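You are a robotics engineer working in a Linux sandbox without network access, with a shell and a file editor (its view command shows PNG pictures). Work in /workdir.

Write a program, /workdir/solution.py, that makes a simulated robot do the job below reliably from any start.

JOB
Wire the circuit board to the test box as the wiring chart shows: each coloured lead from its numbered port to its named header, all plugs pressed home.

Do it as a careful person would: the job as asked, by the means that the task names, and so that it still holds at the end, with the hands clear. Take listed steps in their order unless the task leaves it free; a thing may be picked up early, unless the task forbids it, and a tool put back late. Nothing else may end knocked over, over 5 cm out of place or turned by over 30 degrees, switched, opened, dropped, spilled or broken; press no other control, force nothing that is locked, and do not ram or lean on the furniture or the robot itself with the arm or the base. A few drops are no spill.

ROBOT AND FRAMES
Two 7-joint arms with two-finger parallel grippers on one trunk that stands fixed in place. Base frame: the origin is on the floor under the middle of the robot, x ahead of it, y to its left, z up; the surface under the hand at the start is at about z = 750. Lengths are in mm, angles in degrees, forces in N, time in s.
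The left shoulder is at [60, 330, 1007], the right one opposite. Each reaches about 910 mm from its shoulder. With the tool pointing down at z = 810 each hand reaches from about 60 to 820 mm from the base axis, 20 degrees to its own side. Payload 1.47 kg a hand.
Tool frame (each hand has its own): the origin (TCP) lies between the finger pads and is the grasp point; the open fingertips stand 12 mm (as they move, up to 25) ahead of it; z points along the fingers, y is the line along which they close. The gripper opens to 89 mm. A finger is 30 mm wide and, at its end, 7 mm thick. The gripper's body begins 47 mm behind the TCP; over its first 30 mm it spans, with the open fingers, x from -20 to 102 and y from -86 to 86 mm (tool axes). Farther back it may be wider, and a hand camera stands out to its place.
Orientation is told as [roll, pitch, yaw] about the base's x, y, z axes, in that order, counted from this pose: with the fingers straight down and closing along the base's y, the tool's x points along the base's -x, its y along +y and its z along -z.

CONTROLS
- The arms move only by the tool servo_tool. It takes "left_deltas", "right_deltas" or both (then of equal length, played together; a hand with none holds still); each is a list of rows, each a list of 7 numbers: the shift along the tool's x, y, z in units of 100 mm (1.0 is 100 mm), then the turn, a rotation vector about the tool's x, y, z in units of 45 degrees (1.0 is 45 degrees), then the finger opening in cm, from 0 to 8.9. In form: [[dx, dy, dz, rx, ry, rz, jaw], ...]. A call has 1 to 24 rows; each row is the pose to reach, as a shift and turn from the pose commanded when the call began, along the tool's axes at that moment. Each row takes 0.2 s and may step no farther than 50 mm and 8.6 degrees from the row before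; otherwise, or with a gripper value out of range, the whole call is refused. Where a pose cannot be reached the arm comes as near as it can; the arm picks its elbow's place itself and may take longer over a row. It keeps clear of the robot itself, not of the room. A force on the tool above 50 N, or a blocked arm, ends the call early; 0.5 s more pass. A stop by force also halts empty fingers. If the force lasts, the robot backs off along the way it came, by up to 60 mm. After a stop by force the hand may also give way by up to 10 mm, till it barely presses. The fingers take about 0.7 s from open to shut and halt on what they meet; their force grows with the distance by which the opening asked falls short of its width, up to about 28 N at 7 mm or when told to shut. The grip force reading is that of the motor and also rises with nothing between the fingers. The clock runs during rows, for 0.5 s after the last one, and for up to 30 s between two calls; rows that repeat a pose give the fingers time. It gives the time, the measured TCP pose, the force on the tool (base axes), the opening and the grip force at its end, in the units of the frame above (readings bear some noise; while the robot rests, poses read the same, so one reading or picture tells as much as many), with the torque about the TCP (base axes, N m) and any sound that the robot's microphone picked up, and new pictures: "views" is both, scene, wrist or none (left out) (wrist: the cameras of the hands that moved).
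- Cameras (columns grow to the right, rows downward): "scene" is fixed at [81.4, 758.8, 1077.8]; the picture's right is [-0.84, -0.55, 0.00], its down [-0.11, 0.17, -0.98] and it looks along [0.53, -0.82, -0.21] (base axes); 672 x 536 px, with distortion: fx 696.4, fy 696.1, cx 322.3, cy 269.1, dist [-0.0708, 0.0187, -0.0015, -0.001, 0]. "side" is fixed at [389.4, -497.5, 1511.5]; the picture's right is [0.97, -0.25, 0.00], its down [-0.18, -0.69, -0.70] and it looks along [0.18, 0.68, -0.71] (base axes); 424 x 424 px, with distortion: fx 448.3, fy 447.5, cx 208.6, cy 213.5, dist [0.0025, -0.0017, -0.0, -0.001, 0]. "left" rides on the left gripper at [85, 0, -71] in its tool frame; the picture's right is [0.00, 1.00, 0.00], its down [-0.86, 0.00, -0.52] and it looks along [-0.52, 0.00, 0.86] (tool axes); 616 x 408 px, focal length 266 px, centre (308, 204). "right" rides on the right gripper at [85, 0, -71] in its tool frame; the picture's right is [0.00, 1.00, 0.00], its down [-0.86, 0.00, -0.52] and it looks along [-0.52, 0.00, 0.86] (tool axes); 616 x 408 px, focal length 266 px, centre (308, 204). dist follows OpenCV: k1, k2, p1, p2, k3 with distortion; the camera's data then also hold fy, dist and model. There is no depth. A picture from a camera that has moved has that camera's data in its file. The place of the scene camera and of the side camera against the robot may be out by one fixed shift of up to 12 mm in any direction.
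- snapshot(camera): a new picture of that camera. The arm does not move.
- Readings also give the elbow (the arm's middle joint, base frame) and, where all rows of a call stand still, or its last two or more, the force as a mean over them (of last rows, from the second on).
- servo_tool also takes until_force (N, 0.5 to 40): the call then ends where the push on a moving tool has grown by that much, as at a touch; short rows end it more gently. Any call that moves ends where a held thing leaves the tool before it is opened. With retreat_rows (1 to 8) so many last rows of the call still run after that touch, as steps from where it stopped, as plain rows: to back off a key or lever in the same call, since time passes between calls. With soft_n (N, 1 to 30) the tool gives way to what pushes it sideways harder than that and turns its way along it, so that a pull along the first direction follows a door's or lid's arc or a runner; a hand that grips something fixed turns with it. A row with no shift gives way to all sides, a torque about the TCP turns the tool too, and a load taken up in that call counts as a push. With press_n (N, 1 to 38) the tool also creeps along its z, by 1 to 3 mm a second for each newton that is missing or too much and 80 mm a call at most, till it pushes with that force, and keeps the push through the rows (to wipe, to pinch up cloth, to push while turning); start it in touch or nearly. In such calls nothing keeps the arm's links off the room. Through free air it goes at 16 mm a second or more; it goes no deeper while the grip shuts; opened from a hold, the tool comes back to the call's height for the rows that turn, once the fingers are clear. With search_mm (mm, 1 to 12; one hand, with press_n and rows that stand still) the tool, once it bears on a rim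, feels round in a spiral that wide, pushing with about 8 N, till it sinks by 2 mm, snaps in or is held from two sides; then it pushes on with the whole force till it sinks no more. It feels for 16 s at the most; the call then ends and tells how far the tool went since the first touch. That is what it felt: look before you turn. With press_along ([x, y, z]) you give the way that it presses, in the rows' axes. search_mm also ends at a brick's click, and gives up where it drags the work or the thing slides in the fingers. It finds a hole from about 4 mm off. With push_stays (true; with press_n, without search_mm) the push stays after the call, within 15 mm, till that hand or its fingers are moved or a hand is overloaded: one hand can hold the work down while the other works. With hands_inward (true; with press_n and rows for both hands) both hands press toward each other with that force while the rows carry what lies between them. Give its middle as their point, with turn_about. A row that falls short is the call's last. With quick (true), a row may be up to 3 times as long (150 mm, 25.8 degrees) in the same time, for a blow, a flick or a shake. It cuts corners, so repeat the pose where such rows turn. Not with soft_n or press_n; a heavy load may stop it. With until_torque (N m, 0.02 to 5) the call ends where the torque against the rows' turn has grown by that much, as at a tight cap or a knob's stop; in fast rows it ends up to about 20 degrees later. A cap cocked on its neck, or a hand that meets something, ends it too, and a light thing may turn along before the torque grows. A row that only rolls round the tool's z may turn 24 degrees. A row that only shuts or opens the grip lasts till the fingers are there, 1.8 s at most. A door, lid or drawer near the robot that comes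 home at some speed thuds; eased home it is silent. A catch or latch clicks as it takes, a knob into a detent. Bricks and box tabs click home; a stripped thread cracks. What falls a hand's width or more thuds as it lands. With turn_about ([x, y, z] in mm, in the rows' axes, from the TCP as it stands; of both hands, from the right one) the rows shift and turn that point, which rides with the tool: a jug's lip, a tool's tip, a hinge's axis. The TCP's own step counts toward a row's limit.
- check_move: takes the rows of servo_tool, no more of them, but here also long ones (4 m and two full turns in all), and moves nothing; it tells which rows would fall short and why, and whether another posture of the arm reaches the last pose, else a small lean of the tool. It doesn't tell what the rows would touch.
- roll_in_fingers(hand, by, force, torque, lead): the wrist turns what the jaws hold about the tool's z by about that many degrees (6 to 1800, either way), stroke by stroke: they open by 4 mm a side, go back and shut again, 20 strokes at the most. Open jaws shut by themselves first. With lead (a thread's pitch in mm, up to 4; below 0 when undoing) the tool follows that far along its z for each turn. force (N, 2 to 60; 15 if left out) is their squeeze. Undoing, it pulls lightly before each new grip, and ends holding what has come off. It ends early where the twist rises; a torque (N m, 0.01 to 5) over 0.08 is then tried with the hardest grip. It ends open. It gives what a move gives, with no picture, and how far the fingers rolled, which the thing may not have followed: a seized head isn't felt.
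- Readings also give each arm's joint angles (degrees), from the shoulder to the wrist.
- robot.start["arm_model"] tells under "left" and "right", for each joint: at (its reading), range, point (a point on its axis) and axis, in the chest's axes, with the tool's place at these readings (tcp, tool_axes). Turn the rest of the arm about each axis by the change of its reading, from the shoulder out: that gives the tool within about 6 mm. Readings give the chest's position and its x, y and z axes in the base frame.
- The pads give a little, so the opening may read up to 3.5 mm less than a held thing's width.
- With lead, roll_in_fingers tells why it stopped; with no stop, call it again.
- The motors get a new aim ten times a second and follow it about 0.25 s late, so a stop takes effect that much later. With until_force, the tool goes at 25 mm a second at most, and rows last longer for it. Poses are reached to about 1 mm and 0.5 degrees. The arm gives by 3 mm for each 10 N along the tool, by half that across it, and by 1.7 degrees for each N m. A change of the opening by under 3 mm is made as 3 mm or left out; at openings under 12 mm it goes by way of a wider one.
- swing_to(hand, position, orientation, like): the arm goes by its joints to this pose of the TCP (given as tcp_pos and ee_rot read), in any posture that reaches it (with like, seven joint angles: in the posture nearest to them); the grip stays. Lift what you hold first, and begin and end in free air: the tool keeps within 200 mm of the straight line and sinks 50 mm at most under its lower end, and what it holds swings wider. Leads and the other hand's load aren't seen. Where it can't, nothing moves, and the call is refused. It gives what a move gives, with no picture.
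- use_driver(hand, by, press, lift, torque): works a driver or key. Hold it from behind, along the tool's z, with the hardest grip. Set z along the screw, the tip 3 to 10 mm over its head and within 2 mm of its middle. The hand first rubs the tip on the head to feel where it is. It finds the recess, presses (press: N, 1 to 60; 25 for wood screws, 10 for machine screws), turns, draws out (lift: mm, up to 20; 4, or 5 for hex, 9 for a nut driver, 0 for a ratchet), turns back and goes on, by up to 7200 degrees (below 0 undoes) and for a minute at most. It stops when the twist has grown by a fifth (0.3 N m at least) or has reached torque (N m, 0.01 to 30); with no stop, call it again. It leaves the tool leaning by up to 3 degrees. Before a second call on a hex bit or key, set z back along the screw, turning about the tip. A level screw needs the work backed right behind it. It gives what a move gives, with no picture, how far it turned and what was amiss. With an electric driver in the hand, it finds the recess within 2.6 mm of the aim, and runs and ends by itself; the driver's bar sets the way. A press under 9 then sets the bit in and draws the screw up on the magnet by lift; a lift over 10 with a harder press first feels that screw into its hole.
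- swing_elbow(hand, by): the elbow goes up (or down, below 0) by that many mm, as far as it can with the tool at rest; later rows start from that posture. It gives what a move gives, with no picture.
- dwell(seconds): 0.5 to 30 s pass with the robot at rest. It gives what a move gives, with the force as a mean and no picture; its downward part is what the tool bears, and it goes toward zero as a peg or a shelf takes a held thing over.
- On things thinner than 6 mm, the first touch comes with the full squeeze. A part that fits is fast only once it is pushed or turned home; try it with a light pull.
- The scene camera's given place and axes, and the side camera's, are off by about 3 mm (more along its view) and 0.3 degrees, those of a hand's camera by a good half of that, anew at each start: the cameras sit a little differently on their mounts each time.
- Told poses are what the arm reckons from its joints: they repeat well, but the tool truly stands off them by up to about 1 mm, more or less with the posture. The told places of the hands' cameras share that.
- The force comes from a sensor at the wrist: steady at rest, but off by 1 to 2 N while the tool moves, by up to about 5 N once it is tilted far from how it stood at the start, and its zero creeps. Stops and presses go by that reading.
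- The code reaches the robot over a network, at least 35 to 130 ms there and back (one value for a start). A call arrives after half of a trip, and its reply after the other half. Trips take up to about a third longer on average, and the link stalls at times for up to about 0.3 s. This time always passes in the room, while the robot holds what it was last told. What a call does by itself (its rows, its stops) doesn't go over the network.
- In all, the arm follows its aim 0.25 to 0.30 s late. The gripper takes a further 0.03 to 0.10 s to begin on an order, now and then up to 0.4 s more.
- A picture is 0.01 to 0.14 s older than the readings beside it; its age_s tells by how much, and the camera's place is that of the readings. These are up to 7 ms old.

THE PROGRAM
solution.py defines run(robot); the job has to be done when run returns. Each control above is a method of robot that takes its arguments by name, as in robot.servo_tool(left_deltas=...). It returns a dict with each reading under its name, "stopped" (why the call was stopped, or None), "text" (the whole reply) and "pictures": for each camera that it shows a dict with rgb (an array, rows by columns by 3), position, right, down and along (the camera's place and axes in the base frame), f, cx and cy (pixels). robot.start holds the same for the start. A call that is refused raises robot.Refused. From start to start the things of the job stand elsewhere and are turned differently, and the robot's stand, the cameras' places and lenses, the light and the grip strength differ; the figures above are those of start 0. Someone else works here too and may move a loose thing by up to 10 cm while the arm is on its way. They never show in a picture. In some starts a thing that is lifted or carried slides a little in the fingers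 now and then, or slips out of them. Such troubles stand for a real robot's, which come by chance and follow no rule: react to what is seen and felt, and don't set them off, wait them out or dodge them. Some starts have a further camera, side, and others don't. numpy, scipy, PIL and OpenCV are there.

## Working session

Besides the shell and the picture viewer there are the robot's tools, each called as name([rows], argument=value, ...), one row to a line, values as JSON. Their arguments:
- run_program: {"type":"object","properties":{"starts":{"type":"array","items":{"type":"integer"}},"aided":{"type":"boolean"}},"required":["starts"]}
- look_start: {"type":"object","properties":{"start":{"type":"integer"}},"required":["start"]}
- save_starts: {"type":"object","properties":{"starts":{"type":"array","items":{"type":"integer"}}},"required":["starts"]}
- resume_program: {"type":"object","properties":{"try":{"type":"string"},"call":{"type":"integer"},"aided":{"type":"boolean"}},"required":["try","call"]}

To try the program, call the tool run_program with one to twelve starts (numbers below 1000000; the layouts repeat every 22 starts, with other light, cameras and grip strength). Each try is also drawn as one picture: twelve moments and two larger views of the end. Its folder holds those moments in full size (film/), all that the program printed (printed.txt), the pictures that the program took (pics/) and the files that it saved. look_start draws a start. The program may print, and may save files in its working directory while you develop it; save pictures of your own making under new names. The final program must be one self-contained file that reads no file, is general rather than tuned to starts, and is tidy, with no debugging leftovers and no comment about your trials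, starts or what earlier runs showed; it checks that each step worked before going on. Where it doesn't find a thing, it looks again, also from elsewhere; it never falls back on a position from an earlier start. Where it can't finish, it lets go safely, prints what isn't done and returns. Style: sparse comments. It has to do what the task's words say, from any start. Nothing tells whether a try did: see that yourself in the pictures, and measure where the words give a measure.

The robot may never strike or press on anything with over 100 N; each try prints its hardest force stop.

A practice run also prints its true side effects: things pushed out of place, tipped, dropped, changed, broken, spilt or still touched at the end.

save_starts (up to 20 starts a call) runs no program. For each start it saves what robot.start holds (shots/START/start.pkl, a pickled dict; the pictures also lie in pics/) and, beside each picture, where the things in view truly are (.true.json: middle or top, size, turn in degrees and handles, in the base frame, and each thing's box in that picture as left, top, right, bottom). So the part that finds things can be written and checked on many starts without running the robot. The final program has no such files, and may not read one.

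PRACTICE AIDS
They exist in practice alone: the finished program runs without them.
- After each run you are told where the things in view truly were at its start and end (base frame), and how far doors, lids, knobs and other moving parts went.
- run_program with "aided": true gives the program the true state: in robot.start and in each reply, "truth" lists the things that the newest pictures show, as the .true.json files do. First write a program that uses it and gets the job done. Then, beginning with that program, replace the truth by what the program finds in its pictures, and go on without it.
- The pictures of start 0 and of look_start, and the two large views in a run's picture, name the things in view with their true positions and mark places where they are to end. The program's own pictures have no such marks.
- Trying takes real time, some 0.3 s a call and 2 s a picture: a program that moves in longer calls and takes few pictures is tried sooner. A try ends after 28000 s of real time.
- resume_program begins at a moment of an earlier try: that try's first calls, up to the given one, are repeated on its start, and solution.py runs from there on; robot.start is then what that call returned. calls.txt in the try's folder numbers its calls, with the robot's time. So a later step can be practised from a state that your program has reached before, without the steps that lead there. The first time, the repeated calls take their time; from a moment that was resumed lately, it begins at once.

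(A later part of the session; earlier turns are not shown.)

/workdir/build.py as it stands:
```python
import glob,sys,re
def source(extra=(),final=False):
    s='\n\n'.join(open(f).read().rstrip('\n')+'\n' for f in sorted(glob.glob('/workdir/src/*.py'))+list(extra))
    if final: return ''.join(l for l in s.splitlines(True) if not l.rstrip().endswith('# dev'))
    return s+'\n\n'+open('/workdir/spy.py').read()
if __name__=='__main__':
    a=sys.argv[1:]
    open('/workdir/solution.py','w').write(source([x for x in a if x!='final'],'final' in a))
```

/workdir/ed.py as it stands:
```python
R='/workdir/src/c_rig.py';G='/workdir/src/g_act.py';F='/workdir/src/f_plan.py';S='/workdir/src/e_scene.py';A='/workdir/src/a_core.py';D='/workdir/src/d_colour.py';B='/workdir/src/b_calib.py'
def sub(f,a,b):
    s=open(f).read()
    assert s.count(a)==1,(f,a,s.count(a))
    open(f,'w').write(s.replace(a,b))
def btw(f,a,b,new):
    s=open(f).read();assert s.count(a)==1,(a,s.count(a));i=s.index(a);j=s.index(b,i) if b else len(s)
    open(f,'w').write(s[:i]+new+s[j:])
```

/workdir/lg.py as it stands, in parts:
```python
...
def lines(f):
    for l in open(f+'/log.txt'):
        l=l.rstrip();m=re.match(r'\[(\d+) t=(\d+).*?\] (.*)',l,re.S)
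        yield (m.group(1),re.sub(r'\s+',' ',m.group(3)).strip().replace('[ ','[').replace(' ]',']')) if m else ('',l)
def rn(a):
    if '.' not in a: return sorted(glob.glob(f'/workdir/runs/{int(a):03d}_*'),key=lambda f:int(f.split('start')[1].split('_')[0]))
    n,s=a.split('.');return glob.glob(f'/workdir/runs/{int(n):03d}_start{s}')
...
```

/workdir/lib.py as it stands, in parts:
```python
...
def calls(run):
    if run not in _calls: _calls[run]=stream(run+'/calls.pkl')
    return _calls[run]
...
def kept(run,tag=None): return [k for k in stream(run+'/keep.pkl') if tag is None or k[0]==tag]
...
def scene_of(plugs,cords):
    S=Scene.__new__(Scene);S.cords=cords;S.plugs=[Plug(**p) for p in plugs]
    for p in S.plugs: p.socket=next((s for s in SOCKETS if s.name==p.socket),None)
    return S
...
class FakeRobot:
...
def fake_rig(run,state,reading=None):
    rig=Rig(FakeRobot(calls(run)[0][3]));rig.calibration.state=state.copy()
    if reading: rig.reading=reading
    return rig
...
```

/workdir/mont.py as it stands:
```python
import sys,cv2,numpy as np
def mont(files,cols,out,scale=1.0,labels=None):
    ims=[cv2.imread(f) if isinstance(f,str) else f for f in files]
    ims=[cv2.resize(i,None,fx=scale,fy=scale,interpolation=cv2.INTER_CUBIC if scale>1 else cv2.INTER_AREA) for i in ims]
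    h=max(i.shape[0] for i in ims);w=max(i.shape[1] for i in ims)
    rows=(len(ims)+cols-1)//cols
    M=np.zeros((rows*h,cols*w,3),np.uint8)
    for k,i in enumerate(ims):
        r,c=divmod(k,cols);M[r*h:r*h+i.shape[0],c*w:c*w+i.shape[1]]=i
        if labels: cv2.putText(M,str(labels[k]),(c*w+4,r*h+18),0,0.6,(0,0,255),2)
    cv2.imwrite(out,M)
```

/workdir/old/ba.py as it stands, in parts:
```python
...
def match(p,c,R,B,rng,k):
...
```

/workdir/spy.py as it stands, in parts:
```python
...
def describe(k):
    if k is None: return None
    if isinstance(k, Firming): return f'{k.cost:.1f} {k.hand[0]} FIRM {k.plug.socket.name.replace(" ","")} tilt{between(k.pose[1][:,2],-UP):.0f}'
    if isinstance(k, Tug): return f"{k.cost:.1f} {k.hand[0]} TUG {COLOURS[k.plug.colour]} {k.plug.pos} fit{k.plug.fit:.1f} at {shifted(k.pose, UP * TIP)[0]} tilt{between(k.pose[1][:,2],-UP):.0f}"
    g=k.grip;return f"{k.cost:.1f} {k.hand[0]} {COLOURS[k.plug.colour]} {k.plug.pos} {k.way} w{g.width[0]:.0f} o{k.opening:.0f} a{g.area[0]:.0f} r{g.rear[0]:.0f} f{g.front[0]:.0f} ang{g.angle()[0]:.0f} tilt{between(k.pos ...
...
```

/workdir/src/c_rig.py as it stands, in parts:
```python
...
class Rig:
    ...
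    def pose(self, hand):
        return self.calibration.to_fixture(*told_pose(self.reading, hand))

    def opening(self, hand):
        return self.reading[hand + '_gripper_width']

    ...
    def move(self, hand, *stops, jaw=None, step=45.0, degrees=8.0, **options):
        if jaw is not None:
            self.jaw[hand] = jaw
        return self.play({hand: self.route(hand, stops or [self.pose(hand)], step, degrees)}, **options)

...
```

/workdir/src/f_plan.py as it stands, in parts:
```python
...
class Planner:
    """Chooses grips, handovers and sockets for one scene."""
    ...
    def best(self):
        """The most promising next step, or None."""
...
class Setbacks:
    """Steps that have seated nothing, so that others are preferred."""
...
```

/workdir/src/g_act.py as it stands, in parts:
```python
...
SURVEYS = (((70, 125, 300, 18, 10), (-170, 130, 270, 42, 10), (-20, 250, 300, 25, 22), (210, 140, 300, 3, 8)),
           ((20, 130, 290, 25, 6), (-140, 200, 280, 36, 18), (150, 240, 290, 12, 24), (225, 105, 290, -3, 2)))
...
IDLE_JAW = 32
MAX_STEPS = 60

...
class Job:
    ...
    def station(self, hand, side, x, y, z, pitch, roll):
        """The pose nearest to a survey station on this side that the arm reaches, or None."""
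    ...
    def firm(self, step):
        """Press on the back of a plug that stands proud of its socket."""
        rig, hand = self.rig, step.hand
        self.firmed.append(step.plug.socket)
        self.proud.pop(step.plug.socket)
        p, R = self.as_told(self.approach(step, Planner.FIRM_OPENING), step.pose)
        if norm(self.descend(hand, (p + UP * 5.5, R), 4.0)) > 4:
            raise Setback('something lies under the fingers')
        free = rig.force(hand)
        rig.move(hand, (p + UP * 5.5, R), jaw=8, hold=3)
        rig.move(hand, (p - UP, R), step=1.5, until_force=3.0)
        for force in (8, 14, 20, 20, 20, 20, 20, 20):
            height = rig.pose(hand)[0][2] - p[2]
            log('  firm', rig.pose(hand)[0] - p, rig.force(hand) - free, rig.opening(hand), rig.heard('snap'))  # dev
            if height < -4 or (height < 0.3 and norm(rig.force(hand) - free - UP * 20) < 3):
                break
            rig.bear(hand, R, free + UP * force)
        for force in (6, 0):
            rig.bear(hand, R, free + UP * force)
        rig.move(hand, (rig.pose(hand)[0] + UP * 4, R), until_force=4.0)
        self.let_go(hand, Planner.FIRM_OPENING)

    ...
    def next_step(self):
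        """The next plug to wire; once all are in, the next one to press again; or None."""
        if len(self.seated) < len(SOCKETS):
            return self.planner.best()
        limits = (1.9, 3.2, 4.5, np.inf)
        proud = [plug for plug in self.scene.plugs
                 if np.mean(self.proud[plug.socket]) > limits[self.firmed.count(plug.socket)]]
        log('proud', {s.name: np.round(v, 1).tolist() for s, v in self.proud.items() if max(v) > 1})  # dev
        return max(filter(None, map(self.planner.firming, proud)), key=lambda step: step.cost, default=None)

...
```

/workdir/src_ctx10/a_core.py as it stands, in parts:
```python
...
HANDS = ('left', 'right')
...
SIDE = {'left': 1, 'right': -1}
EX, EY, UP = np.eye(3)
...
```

```bash
cd /workdir && export OMP_NUM_THREADS=1 OPENBLAS_NUM_THREADS=1; ls runs/021_start88 runs/021_start88/film; python lg.py 21.88 -r738:775 -a -w200 | grep -v "go None"; python lg.py 21.84 -r670:710 -a -g'port 2' ; sed -n 405,425p src/e_scene.py; python lg.py 21 -g'firm .*True|FIRM' -w100
```

```text
runs/021_start88:
calls.pkl
calls.txt
film
film.png
keep.pkl
log.txt
pics
printed.txt
solution.py

runs/021_start88/film:
00_0s.png
01_91s.png
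02_133s.png
03_227s.png
04_376s.png
05_525s.png
06_825s.png
07_1087s.png
08_1348s.png
09_1669s.png
10_1951s.png
11_2309s.png
== 021_start88
738 shares [0.7 0.7 0.9 0.9 0.7 0.7 0.7 0.7]
739 untwist right [126.1 -28. -119. 77.5 -24.1 88.3 4.7]
740 seated? FAN [-0.3 0.3 -0.1] 0.41 0.58
740 seated? port 1 [0.3 1.1 2.1] 5.02 0.63
740 seated? POWER [-0.3 -0.2 0.4] 4.79 0.89
740 seated? port 2 [-0. 0.6 -0.8] 1.3 0.88
740 seated? USB [0.3 -0.1 0.1] 1.79 0.81
740 seated? port 3 [0.1 0.5 -0.8] 1.35 0.71
740 seated? SERIAL [0. 1.5 0.4] 0.42 0.84
740 seated? port 4 [-0.2 -0.1 -0.3] 0.98 0.68
740 seated? CPU [0.6 0.1 0.3] 3.17 0.62
740 seated? port 5 [-0.2 0. -0.2] 1.46 0.89
740 seated? PANEL [-0.5 0. 0.] 4.53 0.89
740 seated? port 6 [0. -0.2 -1.] 1.25 0.88
740 survey [2, 2, 2, 2, 2, 2] 12 []
740 proud {'port 1': [3.9], 'POWER': [2.2, 1.3], 'SERIAL': [1.6, 2.0], 'CPU': [0.3, 1.3], 'PANEL': [1.1, 1.1]}
740 STEP 22 1.5 l FIRM port1 tilt18 []
743 down None [0.3 -0. -0.4] [1.1 2.1 0.1]
745 firm [0.7 -0.2 3.6] [0.5 -0.2 1.] 8.0 False
746 firm [0.5 0. 3.2] [0.4 -0.2 5.1] 8.0 False
747 firm [0.9 -0.2 2.] [0.3 0.4 10.2] 8.0 False
748 firm [1.7 0.7 1.3] [-0.9 1.5 17.1] 8.0 False
749 firm [1.7 0.6 1.3] [-0.9 0.8 18.3] 8.0 False
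750 firm [1.8 0.8 1.2] [-0. 0.4 20.2] 8.0 False
751 firm [1.9 0.5 1.2] [0.4 -0.4 20.2] 8.0 False
752 firm [1.8 0.9 1.2] [0.6 0.4 19.] 8.0 False
762 shares [0.7 0.7 0.8 0.9 0.6 0.5 0.7 0.7]
763 untwist left [107.1 -30.1 -112.5 78.5 -27.5 88.6 -8.2]
764 seated? FAN [-0.3 0.6 0.1] 0.95 0.6
764 seated? port 1 [1.3 0.5 -0.1] 4.93 0.54
764 seated? POWER [-0.8 -0.2 0.2] 4.86 0.86
764 seated? port 2 [0.1 0.5 -0.6] 2.39 0.86
764 seated? USB [-0.4 0.2 -0.3] 2.36 0.71
764 seated? port 3 [0.4 1.2 -1.2] 2.52 0.62
764 seated? SERIAL [-0.1 0.6 0.4] 4.98 0.69
764 seated? port 4 [-0.2 0.1 -0.8] 0.99 0.6
764 seated? CPU [-0. -0.1 0.4] 1.78 0.72
764 seated? port 5 [0.1 0.3 -0.6] 1.45 0.81
764 seated? PANEL [-0.4 0.6 0.2] 3.08 0.91
764 seated? port 6 [0.1 0.5 -0.4] 1.71 0.89
764 survey [2, 2, 2, 2, 2, 2] 12 []
764 proud {'port 1': [2.0], 'POWER': [1.3, 1.7], 'SERIAL': [2.0, 1.6], 'CPU': [1.3, 0.7], 'PANEL': [1.1, 1.3]}
764 STEP 23 None []
768 shares [0.7 0.7 0.9 0.9 0.8 0.7 0.6 0.6]
769 untwist right [121.8 -33. -109. 77.3 -31.2 90.4 8.7]
770 seated? FAN [-0.3 0.3 -0.] 0.3 0.59
770 seated? port 1 [1.2 1.5 1.] 11.54 0.73
770 seated? POWER [-0.4 -0.2 0.2] 4.81 0.9
770 seated? port 2 [0.1 0.4 -0.9] 1.38 0.88
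770 seated? USB [0.1 0.2 0.2] 0.84 0.82
770 seated? port 3 [0.2 0.4 -0.9] 0.96 0.71
770 seated? SERIAL [0.1 1.3 0.4] 1.02 0.78
770 seated? port 4 [-0.2 -0.2 -0.3] 0.78 0.68
770 seated? CPU [0.2 0.1 0.3] 2.87 0.68
770 seated? port 5 [-0.1 0.1 -0.6] 0.25 0.88
770 seated? PANEL [-0.6 -0.1 -0.] 4.22 0.89
770 seated? port 6 [0.1 -0.1 -1.1] 1.92 0.88
770 survey [2, 2, 2, 2, 2, 2] 12 []
770 proud {'port 1': [2.0, 4.4], 'POWER': [1.7, 1.3], 'SERIAL': [1.6, 1.8], 'PANEL': [1.3, 1.1]}
770 STEP 24 None []
771 end 314 MB
== 021_start84
682 seated? port 2 [-0.1 0.1 1.2] 2.37 0.82
682 proud {'port 2': [1.4, 1.7], 'port 4': [1.1, 1.2], 'port 5': [2.3, 2.5], 'PANEL': [0.7, 1.1]}
702 seated? port 2 [0. 0.6 0.5] 2.66 0.84
702 proud {'port 2': [1.7, 1.5], 'port 4': [1.2, 1.0], 'PANEL': [1.1, 0.7]}
708 seated? port 2 [-0.2 0.2 1.3] 2.34 0.82
708 proud {'port 2': [1.5, 1.9]}

def seated_plug(socket, side=1):
    return Plug(socket.colour, socket.mouth + UP * BODY, frame(socket.wide * side, -UP), socket=socket)


def is_seated(plug, socket):
    offset = plug.pos - seated_plug(socket).pos
    return (norm(offset[:2]) < 5 and abs(offset[2]) < 3.6 and between(plug.axes[:, 2], -UP) < 19
            and abs(plug.axes[:, 1] @ socket.wide) > 0.93)


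def as_seated(seen, socket):
    """The plug in its socket; its doubt tells how far it seems to lean or stand proud."""
    plug = seated_plug(socket)
    offset = seen.pos - plug.pos
    plug.doubt = offset[2] + norm(offset[:2]) + between(seen.axes[:, 2], -UP) / 8 if seen.fit > 0.45 else 2.2
    return plug


def fit_seated(views, socket):
    """The pose of the plug in this socket, upright or leaning on the rim."""
== 021_start80
== 021_start81
946 STEP 26 0.7 l FIRM PANEL tilt18 []
964 STEP 27 0.8 r FIRM SERIAL tilt18 []
== 021_start82
786 STEP 23 8.5 r FIRM CPU tilt18 []
805 STEP 24 0.5 r FIRM port3 tilt18 []
827 STEP 25 3.3 l FIRM PANEL tilt18 []
851 STEP 26 1.3 r FIRM USB tilt18 []
875 STEP 27 3.4 l FIRM USB tilt0 []
== 021_start83
1316 STEP 45 2.2 l FIRM USB tilt18 []
1333 STEP 46 2.6 r FIRM POWER tilt0 []
1358 STEP 47 1.2 l FIRM FAN tilt18 []
== 021_start84
590 STEP 15 4.1 l FIRM FAN tilt18 []
682 STEP 19 1.9 l FIRM port5 tilt18 []
== 021_start85
1194 STEP 34 2.8 l FIRM USB tilt18 []
1218 STEP 35 5.0 l FIRM FAN tilt0 []
1242 STEP 36 1.0 l FIRM PANEL tilt18 []
== 021_start86
700 STEP 20 2.3 l FIRM PANEL tilt18 []
721 STEP 21 8.5 l FIRM port5 tilt33 []
745 STEP 22 3.8 l FIRM FAN tilt18 []
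== 021_start87
== 021_start88
740 STEP 22 1.5 l FIRM port1 tilt18 []
== 021_start89
1058 STEP 29 2.0 r FIRM port3 tilt18 []
1078 STEP 30 2.6 r FIRM PANEL tilt18 []
1097 STEP 31 4.2 r FIRM PANEL tilt18 []
1119 STEP 32 11.1 r FIRM PANEL tilt18 []
1141 STEP 33 0.4 r FIRM port4 tilt18 []
== 021_start90
== 021_start91
```

```bash
cd /workdir && export OMP_NUM_THREADS=1 OPENBLAS_NUM_THREADS=1; sed -n 423,533p src/e_scene.py; cat > t59.py <<'E'
import lg,re,sys,numpy as np,collections
np.set_printoptions(precision=1,suppress=True,linewidth=200)
D=collections.defaultdict(list);E=[]
for b in sys.argv[1:]:
  for run in lg.rn(b):
    H=collections.defaultdict(list)
    for n,l in lg.lines(run):
        m=re.match(r'seated\? (.*) \[(.*)\] (\S+) (\S+)',l)
        if m and float(m[4])>0.45:
            v=[*map(float,m[2].split()),float(m[3])];D[m[1]].append(v);H[m[1]].append(v)
    for k,v in H.items(): E.append((run[-11:],k,np.array(v[-2:])))
for k,v in sorted(D.items()):
    v=np.array(v);print(k,len(v),'z pct',np.percentile(v[:,2],[5,25,50,75,90,95]),'xy',np.median(v[:,:2],0),'lat',np.percentile(np.hypot(*v[:,:2].T),[50,90]),'lean',np.percentile(v[:,3],[50,90]))
z=[(v[:,2].mean()+0.7*k.startswith('port')-0.1*(not k.startswith('port')),r,k,v.tolist()) for r,k,v in E]
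print(np.histogram([a[0] for a in z],np.arange(-1.5,3,0.25)))
for a in sorted(z,key=lambda a:-a[0])[:25]: print(round(a[0],2),*a[1:])
E
python t59.py 19 21
```

```text
def fit_seated(views, socket):
    """The pose of the plug in this socket, upright or leaning on the rim."""
    plug = seated_plug(socket)
    patches = Patches(views, socket.colour, plug.pos)
    if patches.count < 2:
        return plug
    leans = np.array([0 * EX, EX, -EX, EY, -EY]) * 0.19
    axes = plug.axes @ spin(leans)
    pos = socket.mouth - axes[:, :, 2] * BODY + UP * norm(leans)[:, None] * 7
    pos, axes, sharpness = patches.polish(pos, axes, (2, 1.6, 1.2, 1.2))
    gain, fit = patches.rate(pos, axes)
    k = ((gain + 5 * sharpness) / patches.weights.sum() - 2 * between(axes[:, :, 2], -UP)).argmax()
    return Plug(socket.colour, pos[k], axes[k], fit[k])


def find_plugs(views, colour, points, seated, pressed):
    """Both plugs of a lead, as far as they show; seated sockets should hold one, pressed ones once did."""
    plugs = []
    for socket in seated:
        seen = fit_seated(views, socket)
        log('   seated?', socket.name, seen.pos - seated_plug(socket).pos, between(seen.axes[:, 2], -UP), seen.fit)  # dev
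        if seen.fit > -0.2 and (seen.fit < 0.3 or is_seated(seen, socket)):
            plugs.append(as_seated(seen, socket))
    loose = []
    for plug in plugs:
        points = points[plug.distance(points) > 4]
    for seed in lumps(points, 4 - len(plugs)) if len(plugs) < 2 else ():
        if any(plug.distance(seed) < 3 for plug in loose):
            continue
        plug = fit_plug(views, colour, seed)
        if plug and plug.fit > 0.35 and plug.gain > 90:
            loose.append(plug)
    for plug in sorted(loose, key=lambda p: -p.gain * p.fit):
        if len(plugs) < 2 and all(norm(plug.pos - other.pos) > 11 for other in plugs):
            plugs.append(next((as_seated(plug, s) for s in pressed if s.colour == colour and is_seated(plug, s)), plug))
    return plugs


def unexplained(points, plugs, views):
    """Which points show their colour also where no plug's body lies on the line of sight."""
    keep = np.ones(len(points), bool)
    for plug in plugs:
        near = np.nonzero(norm(points - plug.pos) < 50)[0]
        local, body = (points[near] - plug.pos) @ plug.axes, plug_boxes(plug.colour)[0] + [[-1.5], [1.5]]
        votes = np.zeros(len(near))
        for view in views:
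            eye = (view.pos - plug.pos) @ plug.axes
            shows = sample((view.labels == plug.colour).astype(np.uint8), view.project(points[near]))
            votes += shows * ~crosses(body, eye, eye + (local - eye) * 2)
        keep[near] &= (votes >= 2) & (box_distance(local, body[None])[:, 0] > 1.5)
    return keep


def centre_line(points, scores):
    """A cord's cloud thinned to points some 3 mm apart on its middle, without stray bits."""
    if len(points) < 10:
        return np.zeros((0, 3))
    tree = cKDTree(points)
    line = points[np.unique(np.floor(points / 3.5), axis=0, return_index=True)[1]]
    for _ in range(2):
        distance, index = tree.query(line, min(48, len(points)))
        weight = np.exp(-0.5 * (distance / 3) ** 2) * scores[index] ** 2 + 1e-9
        line = (points[index] * weight[..., None]).sum(1) / weight.sum(1, keepdims=True)
    tree, free = cKDTree(line), np.ones(len(line), bool)
    for k in np.argsort(-weight.sum(1)):
        if free[k]:
            free[tree.query_ball_point(line[k], 2.6)] = False
            free[k] = True
    line = line[free]
    line = line[np.argsort(norm(line))[:500]]
    groups = csgraph.connected_components(links(line, 9))[1]
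    return line[np.bincount(groups)[groups] >= 5]


def links(points, reach):
    i, j = cKDTree(points).query_pairs(reach, output_type='ndarray').T
    return csr_matrix((norm(points[i] - points[j]) + 1e-3, (i, j)), shape=(len(points),) * 2)


class Scene:
    """The plugs and cords that a set of views shows."""

    def __init__(self, views, seated, pressed):
        self.views = views
        points, colours, scores = carve(views, (-180, -370, 1), (260, 380, 200))
        self.plugs = [plug for c in range(6) for plug in
                      find_plugs(views, c, points[colours == c], [s for s in seated if s.colour == c], pressed)]
        self.cords = []
        for c in range(6):
            keep = colours == c
            keep[keep] = unexplained(points[keep], self.lead(c), views)
            self.cords.append(centre_line(points[keep], scores[keep]))

    def lead(self, colour):
        return [plug for plug in self.plugs if plug.colour == colour]

    def cords_near(self, place, reach):
        points = np.concatenate(self.cords)
        colours = np.repeat(np.arange(6), [len(cord) for cord in self.cords])
        near = norm(points - place) < reach
        return points[near], colours[near]

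    def top(self, start, end, without=None):
        """The height of the cords along a way."""
        points = np.concatenate([[[*end[:2], 60]]] + [cord for c, cord in enumerate(self.cords) if c != without])
        near = cKDTree(np.linspace(start[:2], end[:2], 12)).query(points[:, :2])[0] < 60
        return points[near, 2].max()

    def terrain(self, place, without=None):
        return Terrain([plug for plug in self.plugs if plug is not without], place, 200)
CPU 582 z pct [-0.5 -0.3 -0.1  0.1  0.6  1. ] xy [-0.2  0.1] lat [0.4 0.8] lean [1.6 3.5]
FAN 489 z pct [-0.3  0.   0.2  0.6  2.   2.2] xy [-0.2  0.2] lat [0.5 1.7] lean [1.9 6.7]
PANEL 620 z pct [-0.4 -0.1  0.1  0.5  1.3  1.7] xy [-0.2 -0.1] lat [0.5 1.5] lean [2.7 6.9]
POWER 615 z pct [-0.3 -0.   0.2  0.5  0.8  1.4] xy [-0.3  0. ] lat [0.5 1. ] lean [1.8 4.3]
SERIAL 538 z pct [-0.6 -0.4 -0.3 -0.1  0.2  0.7] xy [-0.3  0.1] lat [0.4 0.9] lean [1.9 4.4]
USB 591 z pct [-0.3  0.   0.2  0.5  1.5  1.8] xy [-0.2 -0.1] lat [0.5 1.2] lean [1.8 5.8]
port 1 243 z pct [-1.1 -0.7 -0.5 -0.2  0.2  0.3] xy [0.1 0.1] lat [0.4 1. ] lean [2.5 4.6]
port 2 273 z pct [-1.4 -0.9 -0.5 -0.2  0.1  0.8] xy [0.1 0.5] lat [0.6 1.1] lean [1.7 3.4]
port 3 184 z pct [-1.3 -0.9 -0.7 -0.4 -0.1  0.3] xy [0.2 0.2] lat [0.4 1.2] lean [1.7 5.3]
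port 4 168 z pct [-0.6 -0.3 -0.2  0.1  0.3  0.4] xy [0. 0.] lat [0.3 1. ] lean [1.1 2.8]
port 5 305 z pct [-1.  -0.6 -0.3  0.   0.2  0.4] xy [ 0.1 -0.3] lat [0.5 0.9] lean [1.6 3.6]
port 6 253 z pct [-1.3 -0.8 -0.4  0.   0.6  1. ] xy [0.1 0. ] lat [0.4 1.1] lean [1.8 5.9]
(array([ 0,  0,  0,  7, 39, 65, 81, 56, 20, 10,  3,  1,  2,  0,  0,  1,  0]), array([-1.5, -1.2, -1. , -0.8, -0.5, -0.2,  0. ,  0.2,  0.5,  0.8,  1. ,  1.2,  1.5,  1.8,  2. ,  2.2,  2.5,  2.8]))
2.35 019_start68 CPU [[0.1, 3.2, 2.2, 11.51], [-0.2, 2.6, 2.7, 12.75]]
1.6 019_start68 FAN [[0.6, 1.0, 1.6, 6.8], [0.7, 0.5, 1.8, 5.32]]
1.6 021_start84 port 2 [[0.0, 0.6, 0.5, 2.66], [-0.2, 0.2, 1.3, 2.34]]
1.35 021_start83 port 6 [[-0.6, -0.6, 0.3, 3.74], [-0.5, -0.4, 1.0, 2.67]]
1.15 021_start82 port 6 [[-0.3, -0.4, 0.3, 3.36], [-1.0, 0.5, 0.6, 4.39]]
1.15 021_start88 port 1 [[1.3, 0.5, -0.1, 4.93], [1.2, 1.5, 1.0, 11.54]]
1.05 019_start76 port 4 [[-0.5, 0.0, 0.2, 1.27], [-0.6, -0.1, 0.5, 1.71]]
0.9 019_start73 port 5 [[-0.7, -0.3, 0.3, 3.1], [-0.9, -0.4, 0.1, 3.94]]
0.9 019_start74 port 5 [[-0.9, -0.7, -0.3, 3.71], [-1.0, -0.6, 0.7, 2.85]]
0.9 021_start86 port 6 [[-1.0, 0.5, 0.6, 5.35], [-0.8, -0.1, -0.2, 4.78]]
0.85 019_start76 port 6 [[-0.3, -0.1, 0.4, 1.01], [-0.4, 0.5, -0.1, 2.41]]
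0.85 021_start84 port 4 [[-0.4, -0.2, 0.4, 1.66], [-0.4, 0.1, -0.1, 2.1]]
0.8 019_start68 port 5 [[-0.4, 0.5, -0.0, 4.38], [-0.1, -0.7, 0.2, 3.44]]
0.8 019_start71 port 4 [[-0.1, -0.3, 0.2, 1.21], [-0.1, -0.2, 0.0, 1.27]]
0.8 021_start83 port 4 [[0.9, 0.2, -0.1, 2.36], [1.0, 0.0, 0.3, 1.9]]
0.75 019_start76 FAN [[-0.2, -0.2, 0.8, 3.4], [-0.2, -0.1, 0.9, 1.37]]
0.75 019_start68 port 1 [[-0.8, 0.7, -0.1, 4.91], [-0.9, -0.4, 0.2, 3.07]]
0.7 019_start68 port 4 [[-0.4, -0.1, 0.0, 0.87]]
0.7 019_start77 port 3 [[0.1, 0.2, 0.2, 0.67], [0.3, 0.1, -0.2, 0.91]]
0.7 021_start90 port 4 [[0.7, -0.0, 0.1, 1.37], [1.0, -0.1, -0.1, 1.24]]
0.65 019_start76 port 5 [[0.1, 0.0, -0.3, 0.65], [0.2, -0.1, 0.2, 0.57]]
0.65 021_start80 port 4 [[-0.3, 0.0, 0.2, 1.04], [-0.0, 0.1, -0.3, 1.03]]
0.65 021_start81 port 4 [[1.0, 0.1, -0.5, 3.88], [1.1, -0.3, 0.4, 2.7]]
0.65 021_start89 port 1 [[-0.3, -0.3, -0.3, 3.63], [-0.5, -0.6, 0.2, 3.23]]
0.65 021_start89 port 4 [[0.3, -0.3, -0.1, 0.53], [0.2, -0.3, -0.0, 0.44]]
```

```bash
cd /workdir && export OMP_NUM_THREADS=1 OPENBLAS_NUM_THREADS=1; cat > e12.py <<'E'
from ed import *
sub(S,'''    offset = seen.pos - plug.pos
    plug.doubt''','''    offset = seen.pos - plug.pos + UP * 0.5 * socket.is_port
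    plug.doubt''')
sub(G,'limits = (1.9, 3.2, 4.5, np.inf)','limits = (1.9, 2.8, 4.0, np.inf)')
sub(G,'''        rig.move(hand, (rig.pose(hand)[0] + UP * 4, R), until_force=4.0)
''','''        if rig.opening(hand) > 7.2:
            rig.move(hand, (rig.pose(hand)[0] + UP * 4, R), until_force=4.0)
''')
sub(G,'MAX_STEPS = 60','MAX_STEPS = 75')
E
python e12.py; python lg.py 19 21 -g'^firm' | awk '/^[0-9]/{print $(NF-1)}' | sort -n | uniq -c; cat > t60.py <<'E'
from lib import *
import lg
for a in sys.argv[1:]:
  for run in lg.rn(a):
    L=[(int(n),l) for n,l in lg.lines(run) if n and l.startswith('STEP')];K=kept(run,'scene');C={x[0]:x for x in calls(run)}
    for k in K[:14:4]:
        S=scene_of(k[2]['plugs'],k[2]['cords']);rig=fake_rig(run,k[2]['state'],C[k[1]][3])
        P=Planner(rig,S,Setbacks());t=time.time();b=P.best()
        print(run[-2:],[l for n,l in L if n==k[1]][0][:70],'|',describe(b)[:60] if b else None,round(time.time()-t,1))
    job=Job.__new__(Job);job.rig=rig
    print([[job.station(h,SIDE[h],*s) is not None for h in HANDS] for S_ in SURVEYS for s in S_])
E
python t60.py 21.88 19.73 21.90
```

```text
      2 2.4
      3 5.3
      2 5.9
      4 6.0
      3 6.2
      7 6.3
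      3 6.4
      6 6.5
      9 6.8
      8 7.0
      3 7.1
      6 7.2
      2 7.5
      8 7.7
     11 7.9
     14 8.0
     42 8.1
     12 8.2
     19 8.3
     47 8.4
     21 8.5
      2 8.6
     10 8.7
     15 8.8
      5 8.9
      9 9.0
      5 9.2
      4 9.3
      1 9.5
      1 9.6
      1 10.8
      1 13.6
88 STEP 0 1.2 l yellow [-61.1 97.4 34.4] direct w24 o37 a140 r-44 f7 ang0 | 1.2 l yellow [-61.15  97.36  34.43] direct w24 o37 a140 r-44 6.0
88 STEP 4 6.1 l blue [-90. 36.1 15.1] pass w16 o24 a75 r12 f-20 ang90 til | 6.1 l blue [-89.95  36.13  15.07] pass w16 o24 a75 r12 f-20  3.0
88 STEP 8 8.1 l TUG green [63.7 1.2 28.1] fit0.9 at [71.2 -44.2 57.9] til | 8.1 l TUG green [63.74  1.18 28.09] fit0.9 at [ 71.19 -44.15 2.4
88 STEP 12 11.8 r TUG yellow [91.3 -35.5 17.5] fit0.9 at [48. -1.8 25.9]  | 11.8 r TUG yellow [ 91.3  -35.46  17.47] fit0.9 at [48.02 -1 1.6
[[True, True], [True, True], [True, True], [True, True], [True, True], [True, True], [True, True], [True, True]]
73 STEP 0 2.7 l yellow [40.2 0. 34.6] direct w24 o37 a129 r-47 f7 ang10 t | 2.7 l yellow [40.16  0.03 34.58] direct w24 o37 a129 r-47 f7 6.3
73 STEP 4 6.8 l orange [-78.8 -232.4 6.2] pass twice w16 o29 a90 r-20 f12 | 6.8 l orange [ -78.76 -232.39    6.19] pass twice w16 o29 a9 3.8
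73 STEP 8 9.2 l TUG blue [-60.6 -190.4 13.2] fit0.9 at [-38.4 -215.9 9.9] | 7.6 l TUG blue [ -60.59 -190.42   13.19] fit0.9 at [ -38.37  3.8
73 STEP 12 11.4 l TUG green [-5.5 106.8 14.9] fit0.5 at [-5.3 22.7 44.4]  | 11.4 l TUG green [ -5.5  106.77  14.87] fit0.5 at [-5.33 22. 2.6
[[True, True], [False, True], [True, True], [True, False], [True, True], [False, True], [True, False], [True, False]]
90 STEP 0 1.6 r red [25.7 42.9 34.5] direct w12 o25 a237 r-52 f9 ang10 ti | 1.6 r red [25.72 42.91 34.52] direct w12 o25 a237 r-52 f9 an 4.7
90 STEP 4 6.5 r orange [75.1 -108.3 16.] pass w16 o29 a75 r12 f-20 ang90  | 6.5 r orange [  75.15 -108.34   15.97] pass w16 o29 a75 r12  3.5
90 STEP 8 8.3 l TUG blue [42. 29.5 33.2] fit0.5 at [37. 63.1 50.3] tilt0  | 8.3 l TUG blue [42.01 29.54 33.23] fit0.5 at [37.04 63.06 50 1.7
90 STEP 12 9.3 r TUG yellow [99.9 95.6 21.4] fit0.9 at [102.2 5.9 53.4] t | 9.3 r TUG yellow [99.86 95.59 21.43] fit0.9 at [102.23   5.8 1.4
[[True, True], [True, True], [True, True], [True, True], [True, True], [True, True], [True, True], [True, True]]
```

```bash
cd /workdir && export OMP_NUM_THREADS=1 OPENBLAS_NUM_THREADS=1; cat > t61.py <<'E'
from lib import *
import lg
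old={}
for f in sorted(glob.glob('src_ctx10/*.py')): exec(open(f).read(),old)
for run in lg.rn('19')+lg.rn('21'):
    st=kept(run,'scene')[0][2]['state'];res=[]
    for g in (old,globals()):
        rig=g['Rig'](FakeRobot(calls(run)[0][3]));rig.calibration.state=st.copy()
        job=g['Job'].__new__(g['Job']);job.rig=rig
        res.append(np.array([(job.station(h,SIDE[h],*s) or [np.zeros(3)])[0] for S_ in SURVEYS for s in S_ for h in HANDS]))
    print(run[-2:],np.abs(res[0]-res[1]).max(),end='; ')
E
python t61.py; python build.py final; awk 'length>120' solution.py; python -m pyflakes solution.py 2>/dev/null; python build.py
```

```text
68 0.0; 69 0.0; 70 0.0; 71 0.0; 72 0.0; 73 0.0; 74 0.0; 75 0.0; 76 0.0; 77 0.0; 78 0.0; 79 0.0; 80 0.0; 81 0.0; 82 0.0; 83 0.0; 84 0.0; 85 0.0; 86 0.0; 87 0.0; 88 0.0; 89 0.0; 90 0.0; 91 0.0; 
```

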